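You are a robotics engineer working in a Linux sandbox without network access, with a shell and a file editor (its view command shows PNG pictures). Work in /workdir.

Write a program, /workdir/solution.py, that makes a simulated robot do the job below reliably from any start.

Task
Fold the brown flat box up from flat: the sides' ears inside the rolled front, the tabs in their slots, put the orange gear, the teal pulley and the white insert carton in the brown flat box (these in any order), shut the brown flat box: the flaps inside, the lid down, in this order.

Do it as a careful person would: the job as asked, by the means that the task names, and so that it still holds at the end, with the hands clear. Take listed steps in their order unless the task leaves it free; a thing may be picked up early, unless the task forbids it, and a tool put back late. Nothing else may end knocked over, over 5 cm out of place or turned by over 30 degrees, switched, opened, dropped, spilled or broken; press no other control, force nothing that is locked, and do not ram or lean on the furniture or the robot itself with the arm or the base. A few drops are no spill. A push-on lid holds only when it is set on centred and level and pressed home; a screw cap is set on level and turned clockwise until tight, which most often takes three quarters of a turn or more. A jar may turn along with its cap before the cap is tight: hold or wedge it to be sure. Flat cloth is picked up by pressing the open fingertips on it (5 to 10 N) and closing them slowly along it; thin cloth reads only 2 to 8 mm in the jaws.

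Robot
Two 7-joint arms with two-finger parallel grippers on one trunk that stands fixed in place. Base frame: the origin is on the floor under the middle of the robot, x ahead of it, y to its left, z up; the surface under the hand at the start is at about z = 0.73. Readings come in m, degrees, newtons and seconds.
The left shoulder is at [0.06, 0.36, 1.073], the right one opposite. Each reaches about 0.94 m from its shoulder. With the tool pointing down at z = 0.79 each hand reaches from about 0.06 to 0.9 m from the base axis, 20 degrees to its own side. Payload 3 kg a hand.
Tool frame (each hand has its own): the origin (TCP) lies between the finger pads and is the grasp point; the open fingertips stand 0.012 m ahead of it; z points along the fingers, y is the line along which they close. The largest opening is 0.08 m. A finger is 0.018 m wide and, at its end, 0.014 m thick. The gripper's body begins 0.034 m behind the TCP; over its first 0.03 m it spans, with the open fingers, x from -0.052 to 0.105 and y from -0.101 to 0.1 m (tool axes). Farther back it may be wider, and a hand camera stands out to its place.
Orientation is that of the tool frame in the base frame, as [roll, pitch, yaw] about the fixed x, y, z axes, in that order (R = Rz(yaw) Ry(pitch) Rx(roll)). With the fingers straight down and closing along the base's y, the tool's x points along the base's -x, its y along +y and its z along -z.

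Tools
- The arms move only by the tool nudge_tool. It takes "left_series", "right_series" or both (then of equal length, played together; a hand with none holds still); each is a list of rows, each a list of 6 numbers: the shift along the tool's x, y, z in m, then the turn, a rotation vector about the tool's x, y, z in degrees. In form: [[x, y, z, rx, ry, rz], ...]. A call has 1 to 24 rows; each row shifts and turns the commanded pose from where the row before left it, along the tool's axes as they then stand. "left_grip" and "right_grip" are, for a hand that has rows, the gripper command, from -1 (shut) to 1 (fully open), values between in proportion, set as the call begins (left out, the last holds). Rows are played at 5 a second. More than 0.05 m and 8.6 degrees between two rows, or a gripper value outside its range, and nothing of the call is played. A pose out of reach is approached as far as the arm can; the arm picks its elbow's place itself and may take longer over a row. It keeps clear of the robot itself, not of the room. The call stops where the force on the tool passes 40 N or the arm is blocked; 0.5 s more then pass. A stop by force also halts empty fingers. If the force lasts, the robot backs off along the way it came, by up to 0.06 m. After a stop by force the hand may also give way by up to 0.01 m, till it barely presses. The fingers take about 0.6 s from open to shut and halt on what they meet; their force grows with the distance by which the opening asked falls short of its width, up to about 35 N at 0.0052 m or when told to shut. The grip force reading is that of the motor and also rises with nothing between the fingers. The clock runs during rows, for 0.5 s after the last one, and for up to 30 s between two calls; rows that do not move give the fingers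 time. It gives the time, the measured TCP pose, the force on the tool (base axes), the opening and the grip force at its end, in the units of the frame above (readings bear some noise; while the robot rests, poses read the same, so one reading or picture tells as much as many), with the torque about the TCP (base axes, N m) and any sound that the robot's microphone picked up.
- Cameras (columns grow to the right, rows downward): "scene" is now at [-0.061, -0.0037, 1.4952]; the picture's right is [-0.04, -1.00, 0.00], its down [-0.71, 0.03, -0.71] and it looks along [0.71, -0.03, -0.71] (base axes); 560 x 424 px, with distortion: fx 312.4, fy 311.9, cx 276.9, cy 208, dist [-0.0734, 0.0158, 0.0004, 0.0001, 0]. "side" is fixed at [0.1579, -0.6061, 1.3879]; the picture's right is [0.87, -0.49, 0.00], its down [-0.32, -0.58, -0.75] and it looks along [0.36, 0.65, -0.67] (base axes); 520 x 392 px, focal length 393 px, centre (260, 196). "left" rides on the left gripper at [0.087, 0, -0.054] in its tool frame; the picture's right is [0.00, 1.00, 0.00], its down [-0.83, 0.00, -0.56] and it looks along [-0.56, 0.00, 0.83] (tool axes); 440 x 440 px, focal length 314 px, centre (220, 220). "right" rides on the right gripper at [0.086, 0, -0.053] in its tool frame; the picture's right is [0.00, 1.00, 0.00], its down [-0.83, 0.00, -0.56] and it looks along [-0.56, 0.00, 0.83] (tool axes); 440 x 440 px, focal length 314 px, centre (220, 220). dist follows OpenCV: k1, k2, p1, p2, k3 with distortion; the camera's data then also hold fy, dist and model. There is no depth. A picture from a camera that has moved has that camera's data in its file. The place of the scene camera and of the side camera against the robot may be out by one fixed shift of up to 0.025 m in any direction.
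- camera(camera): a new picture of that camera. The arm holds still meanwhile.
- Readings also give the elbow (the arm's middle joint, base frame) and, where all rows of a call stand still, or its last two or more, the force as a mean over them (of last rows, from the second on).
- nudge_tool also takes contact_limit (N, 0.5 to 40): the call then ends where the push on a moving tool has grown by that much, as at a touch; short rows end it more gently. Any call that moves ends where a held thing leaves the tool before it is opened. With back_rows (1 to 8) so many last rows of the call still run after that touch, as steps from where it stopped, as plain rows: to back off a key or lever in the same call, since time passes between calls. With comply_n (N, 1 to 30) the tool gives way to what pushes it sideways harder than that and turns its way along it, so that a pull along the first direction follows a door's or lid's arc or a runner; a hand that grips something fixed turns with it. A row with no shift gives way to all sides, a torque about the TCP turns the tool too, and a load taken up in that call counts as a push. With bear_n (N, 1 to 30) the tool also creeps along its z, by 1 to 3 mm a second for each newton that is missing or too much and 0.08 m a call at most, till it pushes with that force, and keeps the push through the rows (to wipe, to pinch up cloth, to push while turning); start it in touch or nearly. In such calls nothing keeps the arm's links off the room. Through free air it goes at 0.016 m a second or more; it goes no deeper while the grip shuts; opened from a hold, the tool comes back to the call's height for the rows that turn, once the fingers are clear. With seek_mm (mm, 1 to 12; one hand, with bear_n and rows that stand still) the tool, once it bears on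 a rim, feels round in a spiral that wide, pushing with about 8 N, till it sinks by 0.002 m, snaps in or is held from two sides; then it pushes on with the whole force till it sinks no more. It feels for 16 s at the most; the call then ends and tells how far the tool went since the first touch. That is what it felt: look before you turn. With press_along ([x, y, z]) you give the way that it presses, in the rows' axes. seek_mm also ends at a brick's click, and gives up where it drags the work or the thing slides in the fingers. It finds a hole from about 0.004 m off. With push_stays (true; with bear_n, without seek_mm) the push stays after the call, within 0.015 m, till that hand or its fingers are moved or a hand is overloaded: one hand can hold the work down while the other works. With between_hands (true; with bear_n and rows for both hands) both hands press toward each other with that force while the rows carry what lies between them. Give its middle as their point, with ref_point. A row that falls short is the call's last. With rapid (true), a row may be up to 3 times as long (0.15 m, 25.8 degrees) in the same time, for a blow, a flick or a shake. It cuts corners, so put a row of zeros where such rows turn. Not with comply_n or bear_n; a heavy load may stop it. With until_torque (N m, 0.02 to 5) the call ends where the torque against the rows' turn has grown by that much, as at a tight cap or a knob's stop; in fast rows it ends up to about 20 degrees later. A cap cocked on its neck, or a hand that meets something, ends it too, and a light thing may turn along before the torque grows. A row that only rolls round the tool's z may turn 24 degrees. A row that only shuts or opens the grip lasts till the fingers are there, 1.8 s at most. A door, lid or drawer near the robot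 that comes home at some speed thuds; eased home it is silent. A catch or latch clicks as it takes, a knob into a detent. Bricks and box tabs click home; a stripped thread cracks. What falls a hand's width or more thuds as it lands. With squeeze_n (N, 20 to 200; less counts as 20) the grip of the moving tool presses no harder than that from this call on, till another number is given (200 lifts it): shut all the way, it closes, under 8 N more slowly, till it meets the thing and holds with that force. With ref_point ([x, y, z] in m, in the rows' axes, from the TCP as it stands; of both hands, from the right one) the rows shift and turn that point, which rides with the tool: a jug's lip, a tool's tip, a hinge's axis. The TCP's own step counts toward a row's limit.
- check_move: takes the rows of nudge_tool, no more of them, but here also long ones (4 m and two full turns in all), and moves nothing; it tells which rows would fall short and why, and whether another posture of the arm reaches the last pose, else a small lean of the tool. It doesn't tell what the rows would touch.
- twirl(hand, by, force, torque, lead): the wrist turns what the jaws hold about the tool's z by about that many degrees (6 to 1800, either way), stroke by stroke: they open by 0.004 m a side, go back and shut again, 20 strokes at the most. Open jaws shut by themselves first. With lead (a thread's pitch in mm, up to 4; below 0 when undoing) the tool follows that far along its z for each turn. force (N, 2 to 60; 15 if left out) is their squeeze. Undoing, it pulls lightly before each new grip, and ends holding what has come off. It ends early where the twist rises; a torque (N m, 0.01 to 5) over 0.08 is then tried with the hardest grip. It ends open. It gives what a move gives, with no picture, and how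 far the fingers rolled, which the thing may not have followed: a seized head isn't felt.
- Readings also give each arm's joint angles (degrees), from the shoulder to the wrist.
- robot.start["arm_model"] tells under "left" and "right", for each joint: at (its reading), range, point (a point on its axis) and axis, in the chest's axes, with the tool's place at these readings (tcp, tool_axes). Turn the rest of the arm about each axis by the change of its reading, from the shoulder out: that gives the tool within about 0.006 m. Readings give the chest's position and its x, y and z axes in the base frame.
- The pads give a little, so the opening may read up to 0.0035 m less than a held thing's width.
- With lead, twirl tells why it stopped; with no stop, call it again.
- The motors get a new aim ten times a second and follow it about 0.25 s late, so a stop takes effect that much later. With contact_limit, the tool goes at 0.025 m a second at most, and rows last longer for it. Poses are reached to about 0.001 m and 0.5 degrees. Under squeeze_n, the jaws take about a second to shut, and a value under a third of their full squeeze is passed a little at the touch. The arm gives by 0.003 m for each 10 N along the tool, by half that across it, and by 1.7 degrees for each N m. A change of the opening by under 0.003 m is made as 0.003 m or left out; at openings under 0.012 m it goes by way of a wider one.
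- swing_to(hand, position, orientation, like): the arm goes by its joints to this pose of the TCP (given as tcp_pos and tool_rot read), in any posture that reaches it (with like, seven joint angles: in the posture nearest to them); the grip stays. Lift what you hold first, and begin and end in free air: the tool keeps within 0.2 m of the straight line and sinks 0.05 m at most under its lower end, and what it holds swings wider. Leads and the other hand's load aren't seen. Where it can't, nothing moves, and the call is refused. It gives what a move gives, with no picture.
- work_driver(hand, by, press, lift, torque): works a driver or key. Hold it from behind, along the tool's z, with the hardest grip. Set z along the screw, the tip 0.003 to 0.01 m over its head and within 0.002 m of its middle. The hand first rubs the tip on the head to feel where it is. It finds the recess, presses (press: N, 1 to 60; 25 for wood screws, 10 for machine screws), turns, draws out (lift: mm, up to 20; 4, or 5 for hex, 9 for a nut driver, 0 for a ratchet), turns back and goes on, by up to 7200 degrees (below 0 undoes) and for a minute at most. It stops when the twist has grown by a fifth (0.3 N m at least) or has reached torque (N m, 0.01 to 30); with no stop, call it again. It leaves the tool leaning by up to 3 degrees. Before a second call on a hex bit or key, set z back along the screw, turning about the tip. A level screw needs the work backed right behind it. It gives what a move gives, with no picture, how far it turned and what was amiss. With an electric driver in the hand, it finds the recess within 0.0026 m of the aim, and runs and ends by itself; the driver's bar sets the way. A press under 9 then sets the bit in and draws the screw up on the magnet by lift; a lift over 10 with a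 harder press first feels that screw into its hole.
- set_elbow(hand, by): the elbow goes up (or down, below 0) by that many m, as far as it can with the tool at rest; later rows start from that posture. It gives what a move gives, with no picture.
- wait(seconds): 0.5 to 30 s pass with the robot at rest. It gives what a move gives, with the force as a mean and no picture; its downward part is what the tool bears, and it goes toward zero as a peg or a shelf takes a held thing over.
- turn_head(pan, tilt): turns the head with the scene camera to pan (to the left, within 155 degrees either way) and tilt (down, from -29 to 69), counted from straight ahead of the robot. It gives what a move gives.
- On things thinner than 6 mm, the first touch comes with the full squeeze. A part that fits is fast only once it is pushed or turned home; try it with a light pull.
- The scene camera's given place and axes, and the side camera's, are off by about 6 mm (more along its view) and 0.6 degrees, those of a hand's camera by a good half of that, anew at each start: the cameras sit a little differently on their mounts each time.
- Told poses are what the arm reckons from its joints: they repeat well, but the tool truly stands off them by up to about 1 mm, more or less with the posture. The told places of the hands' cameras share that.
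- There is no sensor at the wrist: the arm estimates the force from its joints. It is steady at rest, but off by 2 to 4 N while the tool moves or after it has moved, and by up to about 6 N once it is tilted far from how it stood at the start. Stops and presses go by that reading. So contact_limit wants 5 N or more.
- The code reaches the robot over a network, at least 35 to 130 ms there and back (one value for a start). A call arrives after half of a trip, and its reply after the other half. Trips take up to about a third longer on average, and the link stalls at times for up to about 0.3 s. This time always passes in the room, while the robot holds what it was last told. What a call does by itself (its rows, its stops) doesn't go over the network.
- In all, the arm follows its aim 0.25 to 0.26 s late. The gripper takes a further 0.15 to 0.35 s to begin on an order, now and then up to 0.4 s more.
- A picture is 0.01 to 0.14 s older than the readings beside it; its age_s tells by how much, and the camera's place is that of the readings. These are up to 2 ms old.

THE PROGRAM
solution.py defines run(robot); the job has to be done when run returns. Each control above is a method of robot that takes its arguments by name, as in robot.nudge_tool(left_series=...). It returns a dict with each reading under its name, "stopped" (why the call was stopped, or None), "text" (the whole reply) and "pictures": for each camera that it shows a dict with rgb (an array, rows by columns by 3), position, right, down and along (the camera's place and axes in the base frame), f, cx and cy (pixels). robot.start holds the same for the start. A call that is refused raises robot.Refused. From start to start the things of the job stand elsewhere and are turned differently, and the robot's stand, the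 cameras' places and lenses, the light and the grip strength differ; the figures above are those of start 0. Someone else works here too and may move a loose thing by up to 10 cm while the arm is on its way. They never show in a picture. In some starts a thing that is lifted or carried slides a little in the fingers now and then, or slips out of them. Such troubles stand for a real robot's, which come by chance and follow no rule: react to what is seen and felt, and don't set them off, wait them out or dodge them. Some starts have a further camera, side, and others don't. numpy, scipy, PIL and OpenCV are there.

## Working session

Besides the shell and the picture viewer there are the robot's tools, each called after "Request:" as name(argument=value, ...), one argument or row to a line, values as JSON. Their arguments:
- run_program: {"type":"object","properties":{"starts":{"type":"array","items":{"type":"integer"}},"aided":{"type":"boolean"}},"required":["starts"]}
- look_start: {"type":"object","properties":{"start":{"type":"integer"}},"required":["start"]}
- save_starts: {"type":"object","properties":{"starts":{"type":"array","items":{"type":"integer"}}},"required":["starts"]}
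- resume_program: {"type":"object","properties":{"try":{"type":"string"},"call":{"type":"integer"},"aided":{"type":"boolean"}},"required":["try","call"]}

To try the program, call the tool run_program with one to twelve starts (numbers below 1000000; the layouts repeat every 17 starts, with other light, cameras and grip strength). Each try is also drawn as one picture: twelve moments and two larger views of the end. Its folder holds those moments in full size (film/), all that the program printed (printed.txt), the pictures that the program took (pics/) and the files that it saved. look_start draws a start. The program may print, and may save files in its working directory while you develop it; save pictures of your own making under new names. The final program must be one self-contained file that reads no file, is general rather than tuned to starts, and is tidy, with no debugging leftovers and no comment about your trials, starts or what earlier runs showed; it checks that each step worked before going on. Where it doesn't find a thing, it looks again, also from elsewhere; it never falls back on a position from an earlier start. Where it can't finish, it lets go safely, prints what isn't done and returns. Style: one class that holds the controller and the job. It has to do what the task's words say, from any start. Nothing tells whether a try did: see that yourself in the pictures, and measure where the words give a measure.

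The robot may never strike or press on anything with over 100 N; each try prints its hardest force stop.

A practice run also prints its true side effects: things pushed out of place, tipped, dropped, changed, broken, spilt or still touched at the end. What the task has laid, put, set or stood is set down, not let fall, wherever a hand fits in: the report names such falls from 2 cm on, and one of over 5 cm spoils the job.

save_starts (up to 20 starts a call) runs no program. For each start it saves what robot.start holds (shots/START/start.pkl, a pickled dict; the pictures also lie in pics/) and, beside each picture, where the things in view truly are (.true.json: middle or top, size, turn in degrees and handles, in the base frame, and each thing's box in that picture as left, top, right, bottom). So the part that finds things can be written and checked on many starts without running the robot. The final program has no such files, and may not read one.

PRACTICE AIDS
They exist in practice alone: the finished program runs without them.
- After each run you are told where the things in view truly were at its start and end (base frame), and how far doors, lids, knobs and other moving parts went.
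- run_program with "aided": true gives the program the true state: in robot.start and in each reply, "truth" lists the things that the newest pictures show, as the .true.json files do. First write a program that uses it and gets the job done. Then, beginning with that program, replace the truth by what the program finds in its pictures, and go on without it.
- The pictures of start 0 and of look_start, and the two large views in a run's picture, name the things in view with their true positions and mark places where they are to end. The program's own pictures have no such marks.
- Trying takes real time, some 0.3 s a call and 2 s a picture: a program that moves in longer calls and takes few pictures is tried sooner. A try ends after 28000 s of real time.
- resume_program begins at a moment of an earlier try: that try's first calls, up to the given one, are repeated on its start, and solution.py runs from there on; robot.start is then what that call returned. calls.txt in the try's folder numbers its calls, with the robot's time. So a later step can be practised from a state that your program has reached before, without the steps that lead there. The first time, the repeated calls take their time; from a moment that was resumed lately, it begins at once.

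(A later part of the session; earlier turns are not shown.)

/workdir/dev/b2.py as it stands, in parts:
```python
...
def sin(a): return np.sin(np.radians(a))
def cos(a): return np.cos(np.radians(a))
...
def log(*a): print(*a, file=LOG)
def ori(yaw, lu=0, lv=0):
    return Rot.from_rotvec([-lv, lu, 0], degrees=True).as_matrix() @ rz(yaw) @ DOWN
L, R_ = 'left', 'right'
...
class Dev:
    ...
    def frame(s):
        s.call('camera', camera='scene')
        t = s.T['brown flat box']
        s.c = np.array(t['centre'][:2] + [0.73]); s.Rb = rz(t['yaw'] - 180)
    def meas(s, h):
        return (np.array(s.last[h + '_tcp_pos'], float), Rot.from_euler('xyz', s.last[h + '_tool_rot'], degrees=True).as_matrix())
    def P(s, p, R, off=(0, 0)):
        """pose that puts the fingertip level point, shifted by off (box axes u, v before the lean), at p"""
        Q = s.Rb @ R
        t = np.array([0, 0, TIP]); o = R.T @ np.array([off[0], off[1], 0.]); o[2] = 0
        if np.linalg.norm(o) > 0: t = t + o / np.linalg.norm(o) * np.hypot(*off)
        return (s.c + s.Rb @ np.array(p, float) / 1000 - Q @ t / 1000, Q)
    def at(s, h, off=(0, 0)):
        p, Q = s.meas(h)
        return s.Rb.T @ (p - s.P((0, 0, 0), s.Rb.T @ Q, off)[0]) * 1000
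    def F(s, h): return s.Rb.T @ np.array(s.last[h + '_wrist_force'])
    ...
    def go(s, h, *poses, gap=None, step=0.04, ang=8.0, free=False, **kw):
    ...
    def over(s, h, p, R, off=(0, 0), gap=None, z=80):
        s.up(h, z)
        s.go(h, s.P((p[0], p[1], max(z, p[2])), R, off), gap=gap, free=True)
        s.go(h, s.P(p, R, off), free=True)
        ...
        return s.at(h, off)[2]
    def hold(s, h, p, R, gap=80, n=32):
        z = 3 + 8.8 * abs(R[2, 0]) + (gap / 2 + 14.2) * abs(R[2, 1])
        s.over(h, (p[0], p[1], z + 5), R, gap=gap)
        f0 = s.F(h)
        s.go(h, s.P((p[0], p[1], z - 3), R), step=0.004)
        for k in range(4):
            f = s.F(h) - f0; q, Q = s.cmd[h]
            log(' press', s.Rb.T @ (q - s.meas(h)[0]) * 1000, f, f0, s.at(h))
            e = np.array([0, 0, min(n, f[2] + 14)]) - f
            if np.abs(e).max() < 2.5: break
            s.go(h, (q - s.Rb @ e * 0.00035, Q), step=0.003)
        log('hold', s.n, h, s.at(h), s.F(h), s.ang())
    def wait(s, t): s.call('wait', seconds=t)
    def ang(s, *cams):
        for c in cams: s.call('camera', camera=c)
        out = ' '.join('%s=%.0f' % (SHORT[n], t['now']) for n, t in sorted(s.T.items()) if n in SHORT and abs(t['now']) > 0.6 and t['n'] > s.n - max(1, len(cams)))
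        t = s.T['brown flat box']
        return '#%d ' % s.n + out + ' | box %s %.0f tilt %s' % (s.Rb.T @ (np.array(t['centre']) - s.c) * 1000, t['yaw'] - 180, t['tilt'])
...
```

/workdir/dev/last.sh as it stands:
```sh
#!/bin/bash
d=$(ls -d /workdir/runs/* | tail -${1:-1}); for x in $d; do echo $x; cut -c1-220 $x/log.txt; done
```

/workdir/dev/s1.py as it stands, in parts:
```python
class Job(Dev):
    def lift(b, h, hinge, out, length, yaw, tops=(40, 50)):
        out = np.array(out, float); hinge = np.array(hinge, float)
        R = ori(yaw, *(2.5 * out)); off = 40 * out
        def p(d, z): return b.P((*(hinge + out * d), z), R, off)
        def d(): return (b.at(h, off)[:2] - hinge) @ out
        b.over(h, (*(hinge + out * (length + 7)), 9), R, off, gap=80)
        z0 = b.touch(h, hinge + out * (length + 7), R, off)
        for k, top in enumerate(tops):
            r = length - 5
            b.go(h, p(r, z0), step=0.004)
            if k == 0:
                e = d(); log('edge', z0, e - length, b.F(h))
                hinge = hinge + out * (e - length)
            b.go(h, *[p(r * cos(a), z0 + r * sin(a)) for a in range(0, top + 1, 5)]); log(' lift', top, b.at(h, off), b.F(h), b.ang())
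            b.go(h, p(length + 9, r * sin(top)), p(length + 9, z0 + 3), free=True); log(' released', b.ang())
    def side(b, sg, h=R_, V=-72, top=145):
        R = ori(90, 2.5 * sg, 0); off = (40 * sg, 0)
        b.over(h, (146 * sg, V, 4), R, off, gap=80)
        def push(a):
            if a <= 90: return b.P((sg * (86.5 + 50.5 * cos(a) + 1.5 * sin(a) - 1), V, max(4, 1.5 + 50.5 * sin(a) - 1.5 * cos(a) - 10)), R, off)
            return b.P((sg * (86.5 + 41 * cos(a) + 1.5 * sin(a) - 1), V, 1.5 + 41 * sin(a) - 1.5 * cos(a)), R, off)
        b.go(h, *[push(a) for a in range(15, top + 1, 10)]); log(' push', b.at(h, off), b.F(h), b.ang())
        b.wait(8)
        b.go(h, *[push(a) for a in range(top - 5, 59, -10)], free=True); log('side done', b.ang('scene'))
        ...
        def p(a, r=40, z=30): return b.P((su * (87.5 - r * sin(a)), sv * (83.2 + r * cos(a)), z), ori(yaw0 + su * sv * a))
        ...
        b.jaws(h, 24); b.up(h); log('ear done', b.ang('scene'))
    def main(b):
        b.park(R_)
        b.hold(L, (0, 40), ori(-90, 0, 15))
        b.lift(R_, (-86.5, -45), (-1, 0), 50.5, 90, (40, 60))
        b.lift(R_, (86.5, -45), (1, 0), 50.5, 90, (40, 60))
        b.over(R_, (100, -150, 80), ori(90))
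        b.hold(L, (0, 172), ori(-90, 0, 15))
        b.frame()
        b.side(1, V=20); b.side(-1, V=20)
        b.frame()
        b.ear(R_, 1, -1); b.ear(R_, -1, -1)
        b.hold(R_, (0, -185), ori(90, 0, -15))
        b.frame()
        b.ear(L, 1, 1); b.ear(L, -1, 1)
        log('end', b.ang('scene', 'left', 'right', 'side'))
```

Request:
run_program(
  starts=[11],
  aided=true,
)

```text
start 11: the program ran to its end; ended at 38 s after 30 calls; force stops 1, the hardest at 40 N; side effects: parts box is still touched; picture: runs/023_start11/film.png
truly, at the start (base frame, m): brown flat box middle [0.605, -0.07, 0.731], turned -174.0 degrees; orange gear middle [0.524, 0.178, 0.741], turned 11.0 degrees; brown flat box inside top [0.605, -0.072, 0.733], turned -174.0 degrees; teal pulley middle [0.607, 0.193, 0.74], turned 3.0 degrees; white insert carton middle [0.776, 0.18, 0.74], turned -62.0 degrees; brown flat box back wall middle [0.617, -0.182, 0.731], turned to -0.0 degrees (shut 90.0, open 0.0); brown flat box right back ear middle [0.506, -0.194, 0.731], turned to 0.0 degrees (shut 90.0, open 0.0); brown flat box right side middle [0.493, -0.083, 0.731], turned to 0.0 degrees (shut 90.0, open 0.0); brown flat box lid middle [0.629, -0.288, 0.731], turned to 0.0 degrees (shut 90.0, open 0.0); brown flat box right lid wing middle [0.528, -0.303, 0.731], turned to 0.0 degrees (shut 90.0, open 0.0); brown flat box left back ear middle [0.729, -0.169, 0.731], turned to 0.0 degrees (shut 90.0, open 0.0); brown flat box left side middle [0.716, -0.058, 0.731], turned to 0.0 degrees (shut 90.0, open 0.0); brown flat box left lid wing middle [0.731, -0.28, 0.731], turned to 0.0 degrees (shut 90.0, open 0.0); brown flat box front wall middle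 [0.593, 0.041, 0.731], turned to -0.0 degrees (shut 90.0, open 0.0); brown flat box inner wall middle [0.586, 0.098, 0.731], turned to -0.0 degrees (shut 90.0, open 0.0); brown flat box right front ear middle [0.481, 0.029, 0.731], turned to -0.0 degrees (shut 90.0, open 0.0)
truly, at the end (base frame, m): brown flat box middle [0.604, -0.07, 0.732], turned -174.0 degrees; orange gear middle [0.524, 0.178, 0.741], turned 11.0 degrees; brown flat box inside top [0.605, -0.071, 0.733], turned -174.0 degrees; teal pulley middle [0.607, 0.193, 0.74], turned 3.0 degrees; white insert carton middle [0.776, 0.18, 0.74], turned -62.0 degrees; brown flat box left side middle [0.716, -0.057, 0.732], turned to 0.8 degrees (shut 90.0, open 0.0); brown flat box left back ear middle [0.728, -0.168, 0.732], turned to 0.0 degrees (shut 90.0, open 0.0); brown flat box front wall middle [0.592, 0.042, 0.732], turned to 0.0 degrees (shut 90.0, open 0.0); brown flat box wall top middle [0.589, 0.071, 0.732], turned to -0.0 degrees (shut 90.0, open 0.0); brown flat box right side middle [0.495, -0.082, 0.743], turned to 26.1 degrees (shut 90.0, open 0.0); brown flat box back wall middle [0.617, -0.181, 0.731], turned to -0.0 degrees (shut 90.0, open 0.0); brown flat box inner wall middle [0.586, 0.099, 0.732], turned to -0.0 degrees (shut 90.0, open 0.0); brown flat box right front ear middle [0.483, 0.03, 0.743], turned to 0.0 degrees (shut 90.0, open 0.0); brown flat box left lid wing middle [0.73, -0.279, 0.732], turned to 0.0 degrees (shut 90.0, open 0.0); brown flat box right back ear middle [0.508, -0.193, 0.743], turned to 0.0 degrees (shut 90.0, open 0.0); brown flat box lid middle [0.629, -0.287, 0.731], turned to 0.0 degrees (shut 90.0, open 0.0)
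truly, parts that move: brown flat box back wall turns from 90 (shut) to 0 (open) degrees: -0 at the start, -0 to -0 on the way, -0 at the end; brown flat box right back ear turns from 90 (shut) to 0 (open) degrees: 0 at the start, 0 to 0 on the way, 0 at the end; brown flat box right side turns from 90 (shut) to 0 (open) degrees: 0 at the start, 0 to 59 on the way, 26.1 at the end; brown flat box lid turns from 90 (shut) to 0 (open) degrees: 0 at the start, 0 to 0 on the way, 0 at the end; brown flat box right lid wing turns from 90 (shut) to 0 (open) degrees: 0 at the start, 0 to 0 on the way, 0 at the end; brown flat box left back ear turns from 90 (shut) to 0 (open) degrees: 0 at the start, 0 to 0 on the way, 0 at the end; brown flat box left side turns from 90 (shut) to 0 (open) degrees: 0 at the start, 0 to 0.8 on the way, 0.8 at the end; brown flat box left lid wing turns from 90 (shut) to 0 (open) degrees: 0 at the start, 0 to 0 on the way, 0 at the end
```

```bash
cd /workdir; dev/last.sh
```

```text
/workdir/runs/023_start11
 press [-0.1  0.3 -2.7] [0.9 1.  6.5] [ 0.1 -0.4  1.1] [ 0.1 39.7  5. ]
 press [ 0.2  0.6 -7.4] [-5.1  2.6 17.6] [ 0.1 -0.4  1.1] [ 0.1 39.7  4.8]
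 press [ -1.5   1.5 -12.2] [-3.   0.4 23.3] [ 0.1 -0.4  1.1] [ 0.1 39.8  4.7]
 press [ -2.6   1.6 -15.3] [-2.1  1.1 28.6] [ 0.1 -0.4  1.1] [ 0.1 39.7  4.7]
hold 11 left [ 0.1 39.7  4.7] [-0.3  0.3 30.9] #11  | box [0. 0. 1.] -354 tilt 0
edge 0.4736649475820531 0.12367202848869852 [-12.3   1.    3.9]
 lift 40 [-121.8  -44.7   29.2] [-2.   0.1 -2.5] #17 NS=9 | box [ 2.  -0.2  1. ] -353 tilt 0
 released #18 NS=9 | box [ 2.  -0.2  1. ] -353 tilt 0
 lift 60 [-111.   -44.6   38.9] [-7.7  0.1 -1.3] #20 NS=59 | box [ 2.  -0.2  1. ] -353 tilt 0
 released #21 NS=26 | box [ 2.  -0.2  1. ] -353 tilt 0
STOP 26 stopped in row 4 (left hand): the force on the tool passed its limit at 40 N (the readings are from after the stop); the commanded pose is now the mea
ABORT #30 FS=1 NS=26 | box [-1.   0.1  1. ] -354 tilt 0
```

```bash
cd /workdir; python3 - <<'E'
s=open('dev/b2.py').read()
s=s.replace("gap=80, n=32","gap=80, n=26").replace("            log(' press', s.Rb.T @ (q - s.meas(h)[0]) * 1000, f, f0, s.at(h))\n","")
s=s.replace("e = np.array([0, 0, min(n, f[2] + 14)]) - f","e = np.array([0, 0, min(n, f[2] + 18)]) - f").replace("s.Rb @ e * 0.00035","s.Rb @ e * 0.0004")
open('dev/b2.py','w').write(s)
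s=open('dev/s1.py').read()
s=s.replace("r = length - 5\n            b.go(h, p(r, z0), step=0.004)","r = length - 3.5\n            b.go(h, p(r, z0), step=0.004); o = L if h == R_ else R_")
s=s.replace("log('edge', z0, e - length, b.F(h))","log('edge %.1f %.1f' % (z0, e - length), b.F(h), b.at(o), b.F(o))")
s=s.replace("log(' lift', top, b.at(h, off), b.F(h), b.ang())","log(' lift', top, b.at(h, off), b.F(h), b.at(o), b.F(o), b.ang())")
open('dev/s1.py','w').write(s)
E
cat dev/b2.py dev/s1.py > solution.py
```

```text
(no output)
```

Request:
run_program(
  starts=[11],
  aided=true,
)

```text
start 11: the program ran to its end; ended at 200 s after 111 calls; force stops 0; side effects: parts box lid is still touched; picture: runs/024_start11/film.png
truly, at the start (base frame, m): brown flat box middle [0.605, -0.07, 0.731], turned -174.0 degrees; orange gear middle [0.524, 0.178, 0.741], turned 11.0 degrees; brown flat box inside top [0.605, -0.072, 0.733], turned -174.0 degrees; teal pulley middle [0.607, 0.193, 0.74], turned 3.0 degrees; white insert carton middle [0.776, 0.18, 0.74], turned -62.0 degrees; brown flat box back wall middle [0.617, -0.182, 0.731], turned to -0.0 degrees (shut 90.0, open 0.0); brown flat box right back ear middle [0.506, -0.194, 0.731], turned to 0.0 degrees (shut 90.0, open 0.0); brown flat box right side middle [0.493, -0.083, 0.731], turned to 0.0 degrees (shut 90.0, open 0.0); brown flat box lid middle [0.629, -0.288, 0.731], turned to 0.0 degrees (shut 90.0, open 0.0); brown flat box right lid wing middle [0.528, -0.303, 0.731], turned to 0.0 degrees (shut 90.0, open 0.0); brown flat box left back ear middle [0.729, -0.169, 0.731], turned to 0.0 degrees (shut 90.0, open 0.0); brown flat box left side middle [0.716, -0.058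, 0.731], turned to 0.0 degrees (shut 90.0, open 0.0); brown flat box left lid wing middle [0.731, -0.28, 0.731], turned to 0.0 degrees (shut 90.0, open 0.0); brown flat box front wall middle [0.593, 0.041, 0.731], turned to -0.0 degrees (shut 90.0, open 0.0); brown flat box inner wall middle [0.586, 0.098, 0.731], turned to -0.0 degrees (shut 90.0, open 0.0); brown flat box right front ear middle [0.481, 0.029, 0.731], turned to -0.0 degrees (shut 90.0, open 0.0)
truly, at the end (base frame, m): brown flat box middle [0.606, -0.07, 0.732], turned -174.0 degrees; orange gear middle [0.524, 0.178, 0.741], turned 11.0 degrees; brown flat box inside top [0.606, -0.072, 0.733], turned -174.0 degrees; teal pulley middle [0.607, 0.193, 0.74], turned 3.0 degrees; white insert carton middle [0.776, 0.18, 0.74], turned -62.0 degrees; brown flat box lid middle [0.629, -0.288, 0.731], turned to 0.0 degrees (shut 90.0, open 0.0); brown flat box back wall middle [0.617, -0.182, 0.731], turned to -0.0 degrees (shut 90.0, open 0.0); brown flat box right lid wing middle [0.528, -0.302, 0.732], turned to 0.1 degrees (shut 90.0, open 0.0); brown flat box front wall middle [0.594, 0.042, 0.732], turned to 0.3 degrees (shut 90.0, open 0.0); brown flat box left lid wing middle [0.73, -0.281, 0.732], turned to 0.1 degrees (shut 90.0, open 0.0); brown flat box right front ear middle [0.483, 0.03, 0.732], turned to 0.2 degrees (shut 90.0, open 0.0); brown flat box wall top middle [0.591, 0.07, 0.732], turned to -0.1 degrees (shut 90.0, open 0.0); brown flat box left back ear middle [0.676, -0.149, 0.761], turned to 85.6 degrees (shut 90.0, open 0.0); brown flat box left front ear middle [0.658, 0.021, 0.761], turned to 86.2 degrees (shut 90.0, open 0.0); brown flat box inner wall middle [0.588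, 0.099, 0.732], turned to 0.1 degrees (shut 90.0, open 0.0); brown flat box lid flap middle [0.639, -0.39, 0.731], turned to 0.0 degrees (shut 90.0, open 0.0)
truly, parts that move: brown flat box back wall turns from 90 (shut) to 0 (open) degrees: -0 at the start, -0.2 to 0.1 on the way, -0 at the end; brown flat box right back ear turns from 90 (shut) to 0 (open) degrees: 0 at the start, 0 to 0.3 on the way, 0.3 at the end; brown flat box right side turns from 90 (shut) to 0 (open) degrees: 0 at the start, 0 to 0 on the way, 0 at the end; brown flat box lid turns from 90 (shut) to 0 (open) degrees: 0 at the start, 0 to 0.2 on the way, 0 at the end; brown flat box right lid wing turns from 90 (shut) to 0 (open) degrees: 0 at the start, 0 to 0.1 on the way, 0.1 at the end; brown flat box left back ear turns from 90 (shut) to 0 (open) degrees: 0 at the start, -5.9 to 146.2 on the way, 85.6 at the end; brown flat box left side turns from 90 (shut) to 0 (open) degrees: 0 at the start, 0 to 138.5 on the way, 82.1 at the end; brown flat box left lid wing turns from 90 (shut) to 0 (open) degrees: 0 at the start, 0 to 0.1 on the way, 0.1 at the end
```

```bash
cd /workdir; dev/last.sh
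```

```text
/workdir/runs/024_start11
hold 10 left [-0.1 40.3  4.7] [-0.6  0.3 25.5] #10  | box [0. 0. 1.] -354 tilt 0
edge 0.5 0.1 [-9.9 -0.3  3.4] [ 0.1 40.3  4.8] [ 0.3 -0.3 24.6]
 lift 40 [-122.9  -45.3   30.7] [-1.9  1.3 -1.2] [ 0.6 40.6  4.8] [ 0.3  1.3 24.7] #16  | box [ 2.  -0.2  1. ] -353 tilt 0
 released #17  | box [ 2.  -0.2  1. ] -353 tilt 0
 lift 60 [-109.4  -44.9   41.7] [-3.   1.3 -1.1] [ 0.6 40.6  4.8] [ 0.1  1.3 24.7] #19  | box [ 2.  -0.2  1. ] -353 tilt 0
 released #20  | box [ 2.  -0.2  1. ] -353 tilt 0
edge 0.2 -0.5 [ 8.8 -0.8 -0.7] [-0.9 41.   4.7] [-2.9  2.6 25.1]
 lift 40 [122.1 -44.9  31.6] [-0.2  0.1 -1.1] [-1.2 40.8  4.7] [-3.7  2.5 25.5] #26 FS=3 | box [-1.   0.1  1. ] -354 tilt 0
 released #27 FS=3 | box [-1.   0.1  1. ] -354 tilt 0
 lift 60 [111.5 -45.1  42.8] [ 5.5  0.1 -0.9] [-1.2 40.8  4.7] [-3.6  2.1 25.4] #29 FS=60 | box [-1.   0.1  1. ] -354 tilt 0
 released #30 FS=26 | box [-1.   0.1  1. ] -354 tilt 0
hold 40 left [ -0.3 171.8   4.8] [-1.5 -0.5 26.5] #40 FS=26 | box [-1.   0.1  2. ] -354 tilt 0
 push [56.  18.9 30.4] [ 6.  -1.1  3.8] #45 fbe=-1 ffe=-1 FS=137 | box [-1.   0.1  2. ] -354 tilt 0
side done #48 fbe=-1 ffe=-1 FS=82 | box [-1.   0.1  2. ] -354 tilt 0
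 push [-52.8  19.   26.1] [-1.8  0.7  0.9] #52 fbe=-1 ffe=-1 FS=82 | box [-1.   0.1  2. ] -354 tilt 0
side done #55 fbe=-1 ffe=-1 FS=82 | box [-1.   0.1  2. ] -354 tilt 0
 grip [  87.5 -123.3   30.4] [-2.   0.7  0.8] 0.0029 18.9 #61 ffe=-1 FS=89 | box [ 1.  -0.1  2. ] -354 tilt 0
 ear [ 65.9 -50.4  30.8] [-6.4 -1.8  2.9] #62 fbe=146 ffe=-1 FS=89 | box [ 1.  -0.1  1. ] -354 tilt 0
ear done #67 fbe=86 ffe=-1 FS=82 | box [ 2.  -0.2  2. ] -354 tilt 0
 grip [ -88.  -123.7   30.3] [ 0.5 -0.6 -0.7] 0.0 24.4 #72 fbe=86 ffe=-1 | box [ 2.  -0.2  2. ] -354 tilt 0
 ear [-67.2 -48.4  30.1] [-0.7  0.1  0.1] #73 fbe=86 ffe=-1 FS=82 | box [ 2.  -0.2  2. ] -354 tilt 0
ear done #78 fbe=86 ffe=-1 | box [ 2.  -0.2  2. ] -354 tilt 0
hold 84 right [  -0.5 -185.2    4.7] [-3.1  2.5 25.5] #84 fbe=86 ffe=-1 | box [ 2.  -0.2  2. ] -354 tilt 0
 grip [ 87.  123.4  30.3] [-1.2 -0.2 -0.9] 0.0029 18.3 #90 fbe=86 FS=89 | box [0. 0. 2.] -354 tilt 0
 ear [66.4 50.6 30.9] [-4.7  5.9  4.5] #91 fbe=86 ffe=146 FS=88 | box [ 1.  -0.1  1. ] -354 tilt 0
ear done #96 fbe=86 ffe=86 FS=82 | box [ 1.  -0.1  2. ] -354 tilt 0
 grip [-87.1 123.7  30.3] [ 0.3  0.1 -0.1] 0.0 17.0 #101 fbe=86 | box [ 1.  -0.1  2. ] -354 tilt 0
 ear [-67.2  49.3  31. ] [ 0.7  1.  -0.9] #102 fbe=86 | box [ 1.  -0.1  2. ] -354 tilt 0
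ear done #107 fbe=86 ffe=86 | box [ 1.  -0.1  2. ] -354 tilt 0
end #111 fbe=86 ffe=86 | box [ 1.  -0.1  2. ] -354 tilt 0
```

```bash
cd /workdir
python3 - <<'E'
s=open('dev/s1.py').read()
i=s.index("        for k, top in enumerate(tops):"); j=s.index("    def side(")
s=s[:i]+'''        for k, top in enumerate(tops):
            b.go(h, p(length - 2.5, z0), step=0.005)
            e = d() - length; f = b.F(h); hinge = hinge + out * e
            r = length - 5.5
            b.go(h, *[p(r * cos(a), z0 + r * sin(a)) for a in range(0, top + 1, 5)]); log(' lift', top, '%.1f %.1f' % (z0, e), f, b.at(h, off), b.F(h), b.ang())
            b.go(h, p(length + 9, r * sin(top)), p(length + 9, z0 + 3), free=True); log(' released', b.ang())
'''+s[j:]
s=s.replace("    def main(b):","""    def roll(b, h=L):
        R = ori(0)
        def p(pad, z, gap): return b.P((0, pad + gap / 2, z), R)     # pad: the inner finger's pad
        g = 56
        b.over(h, (0, 204 + 14 + g / 2, 8), R, gap=g)
        for v, z in ((188, 8), (178, 26), (160, 50), (125, 72), (90, 75), (55, 73), (37, 66), (35, 56), (35, 42)):
            b.go(h, p(v + 14, z, g), step=0.01); log(' roll', v, z, b.at(h), b.F(h), b.ang())
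        for phi in (25, 45, 60, 72, 82, 90):
            pad, z = 80.1 - 36 * cos(phi) - 1.5 * sin(phi), 52.7 - 36 * sin(phi) + 1.5 * cos(phi)
            g = 89 - pad if phi < 90 else 7
            b.go(h, p(pad, z, g), gap=g, step=0.004); log(' pinch', phi, b.at(h), b.F(h), b.last[h + '_grip_width'], b.last[h + '_grip_force'], b.ang(), [k + str(b.last[k]) for k in b.last if 'sound' in k or 'hear' in k])
        log(b.last['text'])
    def main(b):""")
s=s.replace("        log('end',","        b.frame(); b.lift(L, (0, 141), (0, 1), 53.5, 0, (40, 60))\n        b.frame(); b.roll()\n        log('end',")
open('dev/s1.py','w').write(s)
E
cat dev/b2.py dev/s1.py > solution.py
```

```text
(no output)
```

Request:
run_program(
  starts=[11],
  aided=true,
)

```text
start 11: the program ran to its end; ended at 26 s after 23 calls; force stops 1, the hardest at 40 N; side effects: parts box is still touched; picture: runs/025_start11/film.png
truly, at the start (base frame, m): brown flat box middle [0.605, -0.07, 0.731], turned -174.0 degrees; orange gear middle [0.524, 0.178, 0.741], turned 11.0 degrees; brown flat box inside top [0.605, -0.072, 0.733], turned -174.0 degrees; teal pulley middle [0.607, 0.193, 0.74], turned 3.0 degrees; white insert carton middle [0.776, 0.18, 0.74], turned -62.0 degrees; brown flat box back wall middle [0.617, -0.182, 0.731], turned to -0.0 degrees (shut 90.0, open 0.0); brown flat box right back ear middle [0.506, -0.194, 0.731], turned to 0.0 degrees (shut 90.0, open 0.0); brown flat box right side middle [0.493, -0.083, 0.731], turned to 0.0 degrees (shut 90.0, open 0.0); brown flat box lid middle [0.629, -0.288, 0.731], turned to 0.0 degrees (shut 90.0, open 0.0); brown flat box right lid wing middle [0.528, -0.303, 0.731], turned to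 0.0 degrees (shut 90.0, open 0.0); brown flat box left back ear middle [0.729, -0.169, 0.731], turned to 0.0 degrees (shut 90.0, open 0.0); brown flat box left side middle [0.716, -0.058, 0.731], turned to 0.0 degrees (shut 90.0, open 0.0); brown flat box left lid wing middle [0.731, -0.28, 0.731], turned to 0.0 degrees (shut 90.0, open 0.0); brown flat box front wall middle [0.593, 0.041, 0.731], turned to -0.0 degrees (shut 90.0, open 0.0); brown flat box inner wall middle [0.586, 0.098, 0.731], turned to -0.0 degrees (shut 90.0, open 0.0); brown flat box right front ear middle [0.481, 0.029, 0.731], turned to -0.0 degrees (shut 90.0, open 0.0)
truly, at the end (base frame, m): brown flat box middle [0.609, -0.067, 0.731], turned -171.0 degrees; orange gear middle [0.524, 0.178, 0.741], turned 11.0 degrees; brown flat box inside top [0.61, -0.069, 0.733], turned -171.0 degrees; teal pulley middle [0.607, 0.193, 0.74], turned 3.0 degrees; white insert carton middle [0.776, 0.18, 0.74], turned -62.0 degrees; brown flat box right side middle [0.498, -0.084, 0.733], turned to 3.0 degrees (shut 90.0, open 0.0); brown flat box front wall middle [0.592, 0.044, 0.732], turned to 0.0 degrees (shut 90.0, open 0.0); brown flat box right back ear middle [0.515, -0.195, 0.733], turned to 0.0 degrees (shut 90.0, open 0.0); brown flat box wall top middle [0.588, 0.072, 0.732], turned to -0.0 degrees (shut 90.0, open 0.0); brown flat box left side middle [0.72, -0.05, 0.732], turned to 0.0 degrees (shut 90.0, open 0.0); brown flat box back wall middle [0.626, -0.178, 0.731], turned to 0.0 degrees (shut 90.0, open 0.0); brown flat box inner wall middle [0.584, 0.1, 0.732], turned to -0.0 degrees (shut 90.0, open 0.0); brown flat box right front ear middle [0.482, 0.027, 0.733], turned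 to 0.0 degrees (shut 90.0, open 0.0); brown flat box left front ear middle [0.703, 0.061, 0.732], turned to 0.0 degrees (shut 90.0, open 0.0); brown flat box right lid wing middle [0.542, -0.303, 0.732], turned to 0.0 degrees (shut 90.0, open 0.0); brown flat box left back ear middle [0.737, -0.161, 0.732], turned to 0.0 degrees (shut 90.0, open 0.0)
truly, parts that move: brown flat box back wall turns from 90 (shut) to 0 (open) degrees: -0 at the start, -0 to -0 on the way, 0 at the end; brown flat box right back ear turns from 90 (shut) to 0 (open) degrees: 0 at the start, 0 to 0 on the way, 0 at the end; brown flat box right side turns from 90 (shut) to 0 (open) degrees: 0 at the start, 0 to 3 on the way, 3 at the end; brown flat box lid turns from 90 (shut) to 0 (open) degrees: 0 at the start, 0 to 0 on the way, 0 at the end; brown flat box right lid wing turns from 90 (shut) to 0 (open) degrees: 0 at the start, 0 to 0 on the way, 0 at the end; brown flat box left back ear turns from 90 (shut) to 0 (open) degrees: 0 at the start, 0 to 0 on the way, 0 at the end; brown flat box left side turns from 90 (shut) to 0 (open) degrees: 0 at the start, 0 to 0 on the way, 0 at the end; brown flat box left lid wing turns from 90 (shut) to 0 (open) degrees: 0 at the start, 0 to 0 on the way, 0 at the end
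```

```bash
cd /workdir; dev/last.sh | grep -v -e ' grip \[' -e ' ear \[' -e '^left_' -e '^right_' -e '^chest'
```

```text
/workdir/runs/025_start11
hold 10 left [-0.1 40.3  4.7] [-0.5  0.3 25.4] #10  | box [0. 0. 1.] -354 tilt 0
 lift 40 0.4 0.1 [-6.5  1.1  1.5] [-121.3  -45.1   29.9] [-1.   0.7 -0.1] #16  | box [2.1 0.8 1. ] -353 tilt 0
 released #17  | box [2.1 0.8 1. ] -353 tilt 0
STOP 19 stopped in row 8 (left hand): the force on the tool passed its limit at 40 N (the readings are from after the stop); the commanded pose is now the mea
ABORT #23 NS=3 | box [4.3 2.6 1. ] -351 tilt 0
```

```bash
cd /workdir; cat > dev/t1.py <<'E'
class Job(Dev):
    def main(b):
        h=R_; out=np.array([-1.,0]); hinge=np.array([-86.5,-45]); length=50.5
        R = ori(90, *(2.5 * out)); off = 40 * out; z0=0.4
        def p(d, z): return b.P((*(hinge + out * d), z), R, off)
        def st(t): log(t, b.at(h, off), b.Rb.T@(b.cmd[h][0]-b.meas(h)[0])*1000, b.F(h), '|', b.at(L), b.F(L), np.array(b.last['left_ft_torque'])*10, b.ang())
        b.go(h, p(length - 2.5, z0), step=0.005); st('e')
        hinge = hinge + out * ((b.at(h, off)[:2] - hinge) @ out - length)
        r = length - 5.5
        for a in (0,4,8,12,16,20,25,30,35,40):
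            b.go(h, p(r * cos(a), z0 + r * sin(a))); st(a)
E
cat dev/b2.py dev/t1.py > solution.py
```

```text
(no output)
```

Request:
resume_program(
  try="025_start11",
  call=17,
  aided=true,
)

```text
start 11: the program ran to its end; ended at 32 s after 12 calls; force stops 0; side effects: parts box is still touched; parts box right side is still touched; picture: runs/026_start11/film.png
truly, at the start (base frame, m): brown flat box middle [0.605, -0.07, 0.731], turned -174.0 degrees; orange gear middle [0.524, 0.178, 0.741], turned 11.0 degrees; brown flat box inside top [0.605, -0.072, 0.733], turned -174.0 degrees; teal pulley middle [0.607, 0.193, 0.74], turned 3.0 degrees; white insert carton middle [0.776, 0.18, 0.74], turned -62.0 degrees; brown flat box back wall middle [0.617, -0.182, 0.731], turned to -0.0 degrees (shut 90.0, open 0.0); brown flat box right back ear middle [0.506, -0.194, 0.731], turned to 0.0 degrees (shut 90.0, open 0.0); brown flat box right side middle [0.493, -0.083, 0.731], turned to 0.0 degrees (shut 90.0, open 0.0); brown flat box lid middle [0.629, -0.288, 0.731], turned to 0.0 degrees (shut 90.0, open 0.0); brown flat box right lid wing middle [0.528, -0.303, 0.731], turned to 0.0 degrees (shut 90.0, open 0.0); brown flat box left back ear middle [0.729, -0.169, 0.731], turned to 0.0 degrees (shut 90.0, open 0.0); brown flat box left side middle [0.716, -0.058, 0.731], turned to 0.0 degrees (shut 90.0, open 0.0); brown flat box left lid wing middle [0.731, -0.28, 0.731], turned to 0.0 degrees (shut 90.0, open 0.0); brown flat box front wall middle [0.593, 0.041, 0.731], turned to -0.0 degrees (shut 90.0, open 0.0); brown flat box inner wall middle [0.586, 0.098, 0.731], turned to -0.0 degrees (shut 90.0, open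 0.0); brown flat box right front ear middle [0.481, 0.029, 0.731], turned to -0.0 degrees (shut 90.0, open 0.0)
truly, at the end (base frame, m): brown flat box middle [0.609, -0.069, 0.731], turned -172.0 degrees; orange gear middle [0.524, 0.178, 0.741], turned 11.0 degrees; brown flat box inside top [0.61, -0.07, 0.733], turned -172.0 degrees; teal pulley middle [0.607, 0.193, 0.74], turned 3.0 degrees; white insert carton middle [0.776, 0.18, 0.74], turned -62.0 degrees; brown flat box right side middle [0.503, -0.084, 0.746], turned to 34.3 degrees (shut 90.0, open 0.0); brown flat box front wall middle [0.594, 0.043, 0.732], turned to 0.0 degrees (shut 90.0, open 0.0); brown flat box right back ear middle [0.518, -0.194, 0.746], turned to 0.0 degrees (shut 90.0, open 0.0); brown flat box wall top middle [0.589, 0.071, 0.732], turned to -0.0 degrees (shut 90.0, open 0.0); brown flat box back wall middle [0.625, -0.18, 0.731], turned to 0.0 degrees (shut 90.0, open 0.0); brown flat box left side middle [0.72, -0.053, 0.732], turned to 0.0 degrees (shut 90.0, open 0.0); brown flat box right front ear middle [0.487, 0.028, 0.746], turned to 0.0 degrees (shut 90.0, open 0.0); brown flat box inner wall middle [0.586, 0.099, 0.732], turned to -0.0 degrees (shut 90.0, open 0.0); brown flat box left front ear middle [0.704, 0.059, 0.732], turned to 0.0 degrees (shut 90.0, open 0.0); brown flat box right lid wing middle [0.54, -0.303, 0.732], turned to 0.0 degrees (shut 90.0, open 0.0); brown flat box left back ear middle [0.736, -0.163, 0.732], turned to 0.0 degrees (shut 90.0, open 0.0)
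truly, parts that move: brown flat box back wall turns from 90 (shut) to 0 (open) degrees: -0 at the start, -0 to -0 on the way, 0 at the end; brown flat box right back ear turns from 90 (shut) to 0 (open) degrees: 0 at the start, 0 to 0 on the way, 0 at the end; brown flat box right side turns from 90 (shut) to 0 (open) degrees: 0 at the start, 0 to 34.3 on the way, 34.3 at the end; brown flat box lid turns from 90 (shut) to 0 (open) degrees: 0 at the start, 0 to 0 on the way, 0 at the end; brown flat box right lid wing turns from 90 (shut) to 0 (open) degrees: 0 at the start, 0 to 0 on the way, 0 at the end; brown flat box left back ear turns from 90 (shut) to 0 (open) degrees: 0 at the start, 0 to 0 on the way, 0 at the end; brown flat box left side turns from 90 (shut) to 0 (open) degrees: 0 at the start, 0 to 0 on the way, 0 at the end; brown flat box left lid wing turns from 90 (shut) to 0 (open) degrees: 0 at the start, 0 to 0 on the way, 0 at the end
```

```bash
cd /workdir; dev/last.sh
```

```text
/workdir/runs/026_start11
e [-137.1  -44.5    0.5] [ 2.6 -0.6  0. ] [-8.8  0.8  2.2] | [-0.1 39.9  4.8] [ 3.  -0.2 24.8] [0.  6.  0.7] #2  | box [0. 0. 1.] -353 tilt 0
0 [-135.7  -45.     0.4] [3.9 0.  0.4] [-14.5   1.2   3.5] | [ 0.2 40.2  4.8] [ 4.2 -0.6 23.8] [-0.1  6.   2.2] #3  | box [ 1.  -0.1  1. ] -352 tilt 0
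4 [-135.6  -45.2    2.2] [4.  0.2 1.6] [-12.1   0.6  -0.9] | [ 0.3 40.3  4.8] [ 3.8 -0.1 24. ] [0.  5.7 2.9] #4 NS=2 | box [ 1.  -0.1  1. ] -352 tilt 0
8 [-135.3  -45.     4.7] [4.1 0.1 2.3] [-13.3   0.6  -2.2] | [ 0.4 40.3  4.8] [ 3.9 -0.1 24.2] [0.1 5.6 2.7] #5 NS=5 | box [ 1.  -0.1  1. ] -352 tilt 0
12 [-134.9  -45.1    8.4] [4.1 0.1 1.7] [-11.8  -0.8  -3.7] | [ 0.4 40.4  4.9] [ 3.8 -0.4 24.2] [0.  6.  2.9] #6 NS=9 | box [ 2.  -0.2  1. ] -352 tilt 0
16 [-134.2  -45.3   11.1] [4.3 0.3 1.9] [-11.6  -1.2  -3.4] | [ 0.4 40.4  4.9] [ 3.9  0.1 24.6] [0.1 5.7 2.6] #7 NS=12 | box [ 2.  -0.2  1. ] -352 tilt 0
20 [-133.4  -45.2   13.6] [4.3 0.2 2.5] [-13.4  -1.   -2.7] | [ 0.5 40.4  4.9] [ 4.3 -0.1 24.2] [0.1 5.7 2.9] #8 NS=15 | box [ 2.  -0.2  1. ] -352 tilt 0
25 [-132.1  -45.5   17.7] [4.6 0.5 2.1] [-13.8  -0.6  -2.5] | [ 0.6 40.4  4.9] [ 4.7 -0.3 23.8] [-0.1  5.7  2.9] #9 NS=20 | box [ 2.  -0.2  1. ] -352 tilt 0
30 [-129.9  -45.6   22. ] [4.2 0.6 1.2] [-13.4  -0.1  -1.5] | [ 0.7 40.4  4.9] [ 4.8 -0.5 24.1] [0.1 5.9 3. ] #10 NS=25 | box [ 2.  -0.2  1. ] -352 tilt 0
35 [-127.9  -45.5   26. ] [4.2 0.5 0.6] [-13.6  -1.6  -0.7] | [ 0.8 40.3  4.9] [ 5.4 -0.6 23.5] [-0.1  5.8  2.8] #11 NS=30 | box [ 2.  -0.2  1. ] -352 tilt 0
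40 [-125.7  -45.4   29.3] [4.4 0.4 0.6] [-14.5  -4.5   1.2] | [ 0.8 40.3  4.9] [ 5.6 -0.6 23.5] [-0.1  5.7  2.7] #12 NS=34 | box [ 2.  -0.2  1. ] -352 tilt 0
```

```bash
cd /workdir
python3 - <<'E'
s=open('dev/b2.py').read()
i=s.index("        for k in range(4):\n            f = s.F(h) - f0"); j=s.index("    def wait(s")
s=s[:i]+'''        s.f0 = f0
        s.press(h, (0, 0), n)
        log('hold', s.n, h, s.at(h), s.F(h), s.ang())
    def press(s, h, side, n=26):
        for k in range(4):
            f = s.F(h) - s.f0; q, Q = s.cmd[h]
            e = np.array([side[0], side[1], min(n, f[2] + 18)]) - f
            if np.abs(e).max() < 2.5: break
            s.go(h, (q - s.Rb @ e * 0.00037, Q), step=0.003)
'''+s[j:]
open('dev/b2.py','w').write(s)
s=open('dev/s1.py').read()
i=s.index("        for k, top in enumerate(tops):"); j=s.index("    def side(")
s=s[:i]+'''        o = L if h == R_ else R_
        for k, top in enumerate(tops):
            b.go(h, p(length - 2.5, z0), step=0.003)
            e = d() - length; f = b.F(h); hinge = hinge + out * e
            if k == 0: b.press(o, -7 * out)
            r = length - 5.5
            b.go(h, p(r, z0), step=0.001); f = b.F(h)
            b.go(h, *[p(r * cos(a), z0 + r * sin(a)) for a in np.linspace(0, top, 25)[1:]]); log(' lift', top, '%.1f %.1f' % (z0, e), f, b.at(h, off), b.F(h), b.F(o), b.ang())
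            b.go(h, p(length + 9, r * sin(top)), p(length + 9, z0 + 3), step=0.01, free=True); log(' released', b.ang())
'''+s[j:]
s=s.replace("b.hold(L, (0, 40), ori(-90, 0, 15))","b.hold(L, (0, 20), ori(-90, 0, 25))").replace("-45), (","-38), (").replace("(40, 60)","(32, 60)")
open('dev/s1.py','w').write(s)
E
cat dev/b2.py dev/s1.py > solution.py
```

```text
(no output)
```

Request:
run_program(
  starts=[11],
  aided=true,
)

```text
start 11: the program ran to its end; ended at 270 s after 149 calls; force stops 1, the hardest at 42 N; side effects: parts box front is still touched; parts box inner is still touched; parts box lid is still touched; picture: runs/027_start11/film.png
truly, at the start (base frame, m): brown flat box middle [0.605, -0.07, 0.731], turned -174.0 degrees; orange gear middle [0.524, 0.178, 0.741], turned 11.0 degrees; brown flat box inside top [0.605, -0.072, 0.733], turned -174.0 degrees; teal pulley middle [0.607, 0.193, 0.74], turned 3.0 degrees; white insert carton middle [0.776, 0.18, 0.74], turned -62.0 degrees; brown flat box back wall middle [0.617, -0.182, 0.731], turned to -0.0 degrees (shut 90.0, open 0.0); brown flat box right back ear middle [0.506, -0.194, 0.731], turned to 0.0 degrees (shut 90.0, open 0.0); brown flat box right side middle [0.493, -0.083, 0.731], turned to 0.0 degrees (shut 90.0, open 0.0); brown flat box lid middle [0.629, -0.288, 0.731], turned to 0.0 degrees (shut 90.0, open 0.0); brown flat box right lid wing middle [0.528, -0.303, 0.731], turned to 0.0 degrees (shut 90.0, open 0.0); brown flat box left back ear middle [0.729, -0.169, 0.731], turned to 0.0 degrees (shut 90.0, open 0.0); brown flat box left side middle [0.716, -0.058, 0.731], turned to 0.0 degrees (shut 90.0, open 0.0); brown flat box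 left lid wing middle [0.731, -0.28, 0.731], turned to 0.0 degrees (shut 90.0, open 0.0); brown flat box front wall middle [0.593, 0.041, 0.731], turned to -0.0 degrees (shut 90.0, open 0.0); brown flat box inner wall middle [0.586, 0.098, 0.731], turned to -0.0 degrees (shut 90.0, open 0.0); brown flat box right front ear middle [0.481, 0.029, 0.731], turned to -0.0 degrees (shut 90.0, open 0.0)
truly, at the end (base frame, m): brown flat box middle [0.606, -0.069, 0.731], turned -174.0 degrees; orange gear middle [0.524, 0.178, 0.741], turned 11.0 degrees; brown flat box inside top [0.606, -0.071, 0.733], turned -174.0 degrees; teal pulley middle [0.607, 0.193, 0.74], turned 3.0 degrees; white insert carton middle [0.776, 0.18, 0.74], turned -62.0 degrees; brown flat box inner wall middle [0.599, -0.011, 0.78], turned to 82.1 degrees (shut 90.0, open 0.0); brown flat box wall top middle [0.596, 0.014, 0.786], turned to 25.3 degrees (shut 90.0, open 0.0); brown flat box lid middle [0.63, -0.287, 0.731], turned to 0.0 degrees (shut 90.0, open 0.0); brown flat box front wall middle [0.596, 0.016, 0.757], turned to 91.2 degrees (shut 90.0, open 0.0); brown flat box left front ear middle [0.657, 0.016, 0.76], turned to 99.1 degrees (shut 90.0, open 0.0); brown flat box right front ear middle [0.537, 0.0, 0.76], turned to 102.5 degrees (shut 90.0, open 0.0); brown flat box back wall middle [0.618, -0.181, 0.731], turned to -0.0 degrees (shut 90.0, open 0.0); brown flat box left lid wing middle [0.732, -0.279, 0.732], turned to 0.1 degrees (shut 90.0, open 0.0); brown flat box right lid wing middle [0.53, -0.302, 0.732], turned to 0.1 degrees (shut 90.0, open 0.0); brown flat box right side middle [0.517, -0.079, 0.757], turned to 84.7 degrees (shut 90.0, open 0.0); brown flat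 box left side middle [0.695, -0.059, 0.757], turned to 83.4 degrees (shut 90.0, open 0.0)
truly, parts that move: brown flat box back wall turns from 90 (shut) to 0 (open) degrees: -0 at the start, -0.3 to 1.3 on the way, -0 at the end; brown flat box right back ear turns from 90 (shut) to 0 (open) degrees: 0 at the start, -9.2 to 146.3 on the way, 86 at the end; brown flat box right side turns from 90 (shut) to 0 (open) degrees: 0 at the start, 0 to 140.5 on the way, 84.7 at the end; brown flat box lid turns from 90 (shut) to 0 (open) degrees: 0 at the start, 0 to 0.2 on the way, 0 at the end; brown flat box right lid wing turns from 90 (shut) to 0 (open) degrees: 0 at the start, 0 to 0.1 on the way, 0.1 at the end; brown flat box left back ear turns from 90 (shut) to 0 (open) degrees: 0 at the start, -6.3 to 146.2 on the way, 86.3 at the end; brown flat box left side turns from 90 (shut) to 0 (open) degrees: 0 at the start, 0 to 138.8 on the way, 83.4 at the end; brown flat box left lid wing turns from 90 (shut) to 0 (open) degrees: 0 at the start, 0 to 0.1 on the way, 0.1 at the end
```

```bash
cd /workdir; dev/last.sh | grep -v -e ' grip \[' -e ' ear \[' -e '^left_' -e '^right_' -e '^chest'
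```

```text
/workdir/runs/027_start11
hold 9 left [ 0.3 19.9  6.2] [-0.8  1.5 24. ] #9  | box [0. 0. 1.] -354 tilt 0
 lift 32 0.5 0.3 [-14.4  -2.2   4.8] [-130.7  -39.    22.6] [-15.8  -1.6  -0.9] [ 8.5  0.3 24.6] #18 NS=26 | box [1.1 0.9 1. ] -353 tilt 0
 released #19 NS=7 | box [1.1 0.9 1. ] -353 tilt 0
 lift 60 0.5 -1.7 [-15.3  -2.3   1.7] [-109.4  -37.3   40.3] [-7.9 -0.4  1. ] [ 7.9  0.4 25.1] #22 NS=62 | box [1.1 0.9 1. ] -353 tilt 0
 released #23 NS=28 | box [1.1 0.9 1. ] -353 tilt 0
 lift 32 0.3 -0.7 [11.6 -0.8 -1.9] [127.7 -39.5  26.6] [ 8.9 -2.4 -1.5] [-7.1  2.9 27.3] #32 FS=31 NS=28 | box [-1.9  1.2  1. ] -354 tilt 0
 released #33 FS=10 NS=28 | box [-1.9  1.2  1. ] -354 tilt 0
 lift 60 0.3 -2.1 [ 9.3  1.3 -0.6] [106.5 -37.6  39.3] [ 4.  -1.1 -3.8] [-6.8  2.6 27.4] #36 FS=65 NS=28 | box [-1.9  1.2  1. ] -354 tilt 0
 released #37 FS=30 NS=28 | box [-1.9  1.2  1. ] -354 tilt 0
hold 47 left [  0.5 172.8   4.8] [-1.8 -0.4 25.7] #47 FS=29 NS=28 | box [-1.9  1.2  2. ] -354 tilt 0
 push [56.1 18.9 29.9] [ 7.5 -1.3  4.3] #52 fbe=-2 ffe=-2 FS=137 NS=28 | box [-1.   0.1  1. ] -354 tilt 0
side done #55 fbe=-1 ffe=-1 FS=82 NS=28 | box [-1.   0.1  2. ] -354 tilt 0
 push [-55.8  20.7  29.1] [-9.  -0.9  8.3] #59 fbe=-1 ffe=-1 FS=82 nbe=-3 nfe=-3 NS=138 | box [ 2.  -0.2  1. ] -353 tilt 0
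side done #62 fbe=-1 ffe=-1 FS=82 nbe=-1 nfe=-1 NS=83 | box [ 2.  -0.2  2. ] -353 tilt 0
ear done #74 fbe=86 ffe=-1 FS=82 nbe=-1 nfe=-1 | box [1.1 0.9 2. ] -353 tilt 0
ear done #85 FW=-1 fbe=86 ffe=-1 nbe=86 nfe=-1 NS=83 | box [0. 0. 2.] -353 tilt 0
hold 93 right [  -0.2 -185.1    4.6] [-3.  -1.1 28.2] #93 FW=-1 fbe=86 ffe=-1 nbe=86 nfe=-1 | box [0. 0. 2.] -353 tilt 0
ear done #105 fbe=86 ffe=86 FS=82 nbe=86 | box [0. 0. 2.] -353 tilt 0
ear done #116 fbe=86 ffe=86 nbe=86 nfe=86 NS=83 | box [0. 0. 2.] -353 tilt 0
 lift 32 0.4 -0.9 [-0.8 15.9  2.4] [  0.1 187.   26.2] [-1.7 15.7  1.2] [-3.9 -5.5 26. ] #125 IW=15 fbe=86 ffe=86 nbe=86 nfe=86 WT=15 | box [0. 0. 2.] -353 tilt 0
 released #126 IW=2 fbe=86 ffe=86 nbe=86 nfe=86 WT=2 | box [0. 0. 2.] -353 tilt 0
 lift 60 0.4 -0.3 [-3.1 14.6  2.4] [  0.7 165.9  43.9] [0.  6.6 2.3] [-4.  -4.9 26.6] #129 IW=41 fbe=86 ffe=86 nbe=86 nfe=86 WT=24 | box [0. 0. 2.] -353 tilt 0
 released #130 IW=17 fbe=86 ffe=86 nbe=86 nfe=86 WT=9 | box [0. 0. 2.] -353 tilt 0
 roll 188 8 [ -0.7 230.9   7.7] [-0.9  5.2  0.4] #135 IW=18 fbe=86 nbe=86 nfe=86 WT=9 | box [0. 0. 2.] -353 tilt 0
 roll 178 26 [ -0.6 220.5  25.8] [-0.6  3.7 -1.6] #136 FW=4 IW=27 fbe=86 nbe=86 nfe=86 WT=15 | box [0. 0. 2.] -353 tilt 0
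 roll 160 50 [ -0.9 203.1  49.8] [-0.1  4.8 -2. ] #137 BW=1 FW=11 IW=35 fbe=86 nbe=86 nfe=86 WT=21 | box [0. 0. 3.] -353 tilt 1
 roll 125 72 [ -1.  167.7  71.3] [-0.4  4.5 -1.3] #138 FW=37 IW=39 fbe=86 ffe=86 nbe=86 nfe=86 WT=26 | box [0. 0. 2.] -353 tilt 0
 roll 90 75 [ -1.4 132.2  76.4] [-1.6  3.6  2.2] #139 FW=59 IW=44 fbe=86 ffe=86 nbe=86 nfe=86 WT=32 | box [0. 0. 1.] -353 tilt 0
 roll 55 73 [-1.4 96.6 73.4] [0.2 1.9 1.5] #140 FW=90 IW=38 fbe=86 ffe=91 nbe=86 nfe=91 WT=27 | box [0. 0. 1.] -353 tilt 0
 roll 37 66 [-1.3 79.7 66.2] [1.4 4.8 1.1] #141 FW=92 IW=43 fbe=86 ffe=105 nbe=86 nfe=106 WT=35 | box [0. 0. 2.] -353 tilt 0
 roll 35 56 [-1.1 77.  57.8] [0.5 3.  5.6] #142 FW=92 IW=45 fbe=86 ffe=105 nbe=86 nfe=106 WT=44 | box [0. 0. 1.] -353 tilt 0
 roll 35 42 [-1.2 77.2 53.7] [-9.3  9.9 26.7] #143 FW=92 IW=60 fbe=86 ffe=103 nbe=86 nfe=107 WT=36 | box [0. 0. 1.] -353 tilt 0
 pinch 25 [ 0.6 68.  51.2] [-6.  12.3 25.8] 0.0404 0.0 #144 FW=92 IW=67 ffe=102 FS=83 nfe=106 NS=84 WT=33 | box [0. 0. 1.] -353 tilt 0 []
STOP 145 stopped in row 3 (left hand): the force on the tool passed its limit at 42 N (the readings are from after the stop); the commanded pose is now the mea
ABORT #149 FW=91 IW=82 ffe=99 FS=83 nfe=102 NS=85 WT=25 | box [ 1.  -0.1  1. ] -354 tilt 0
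```

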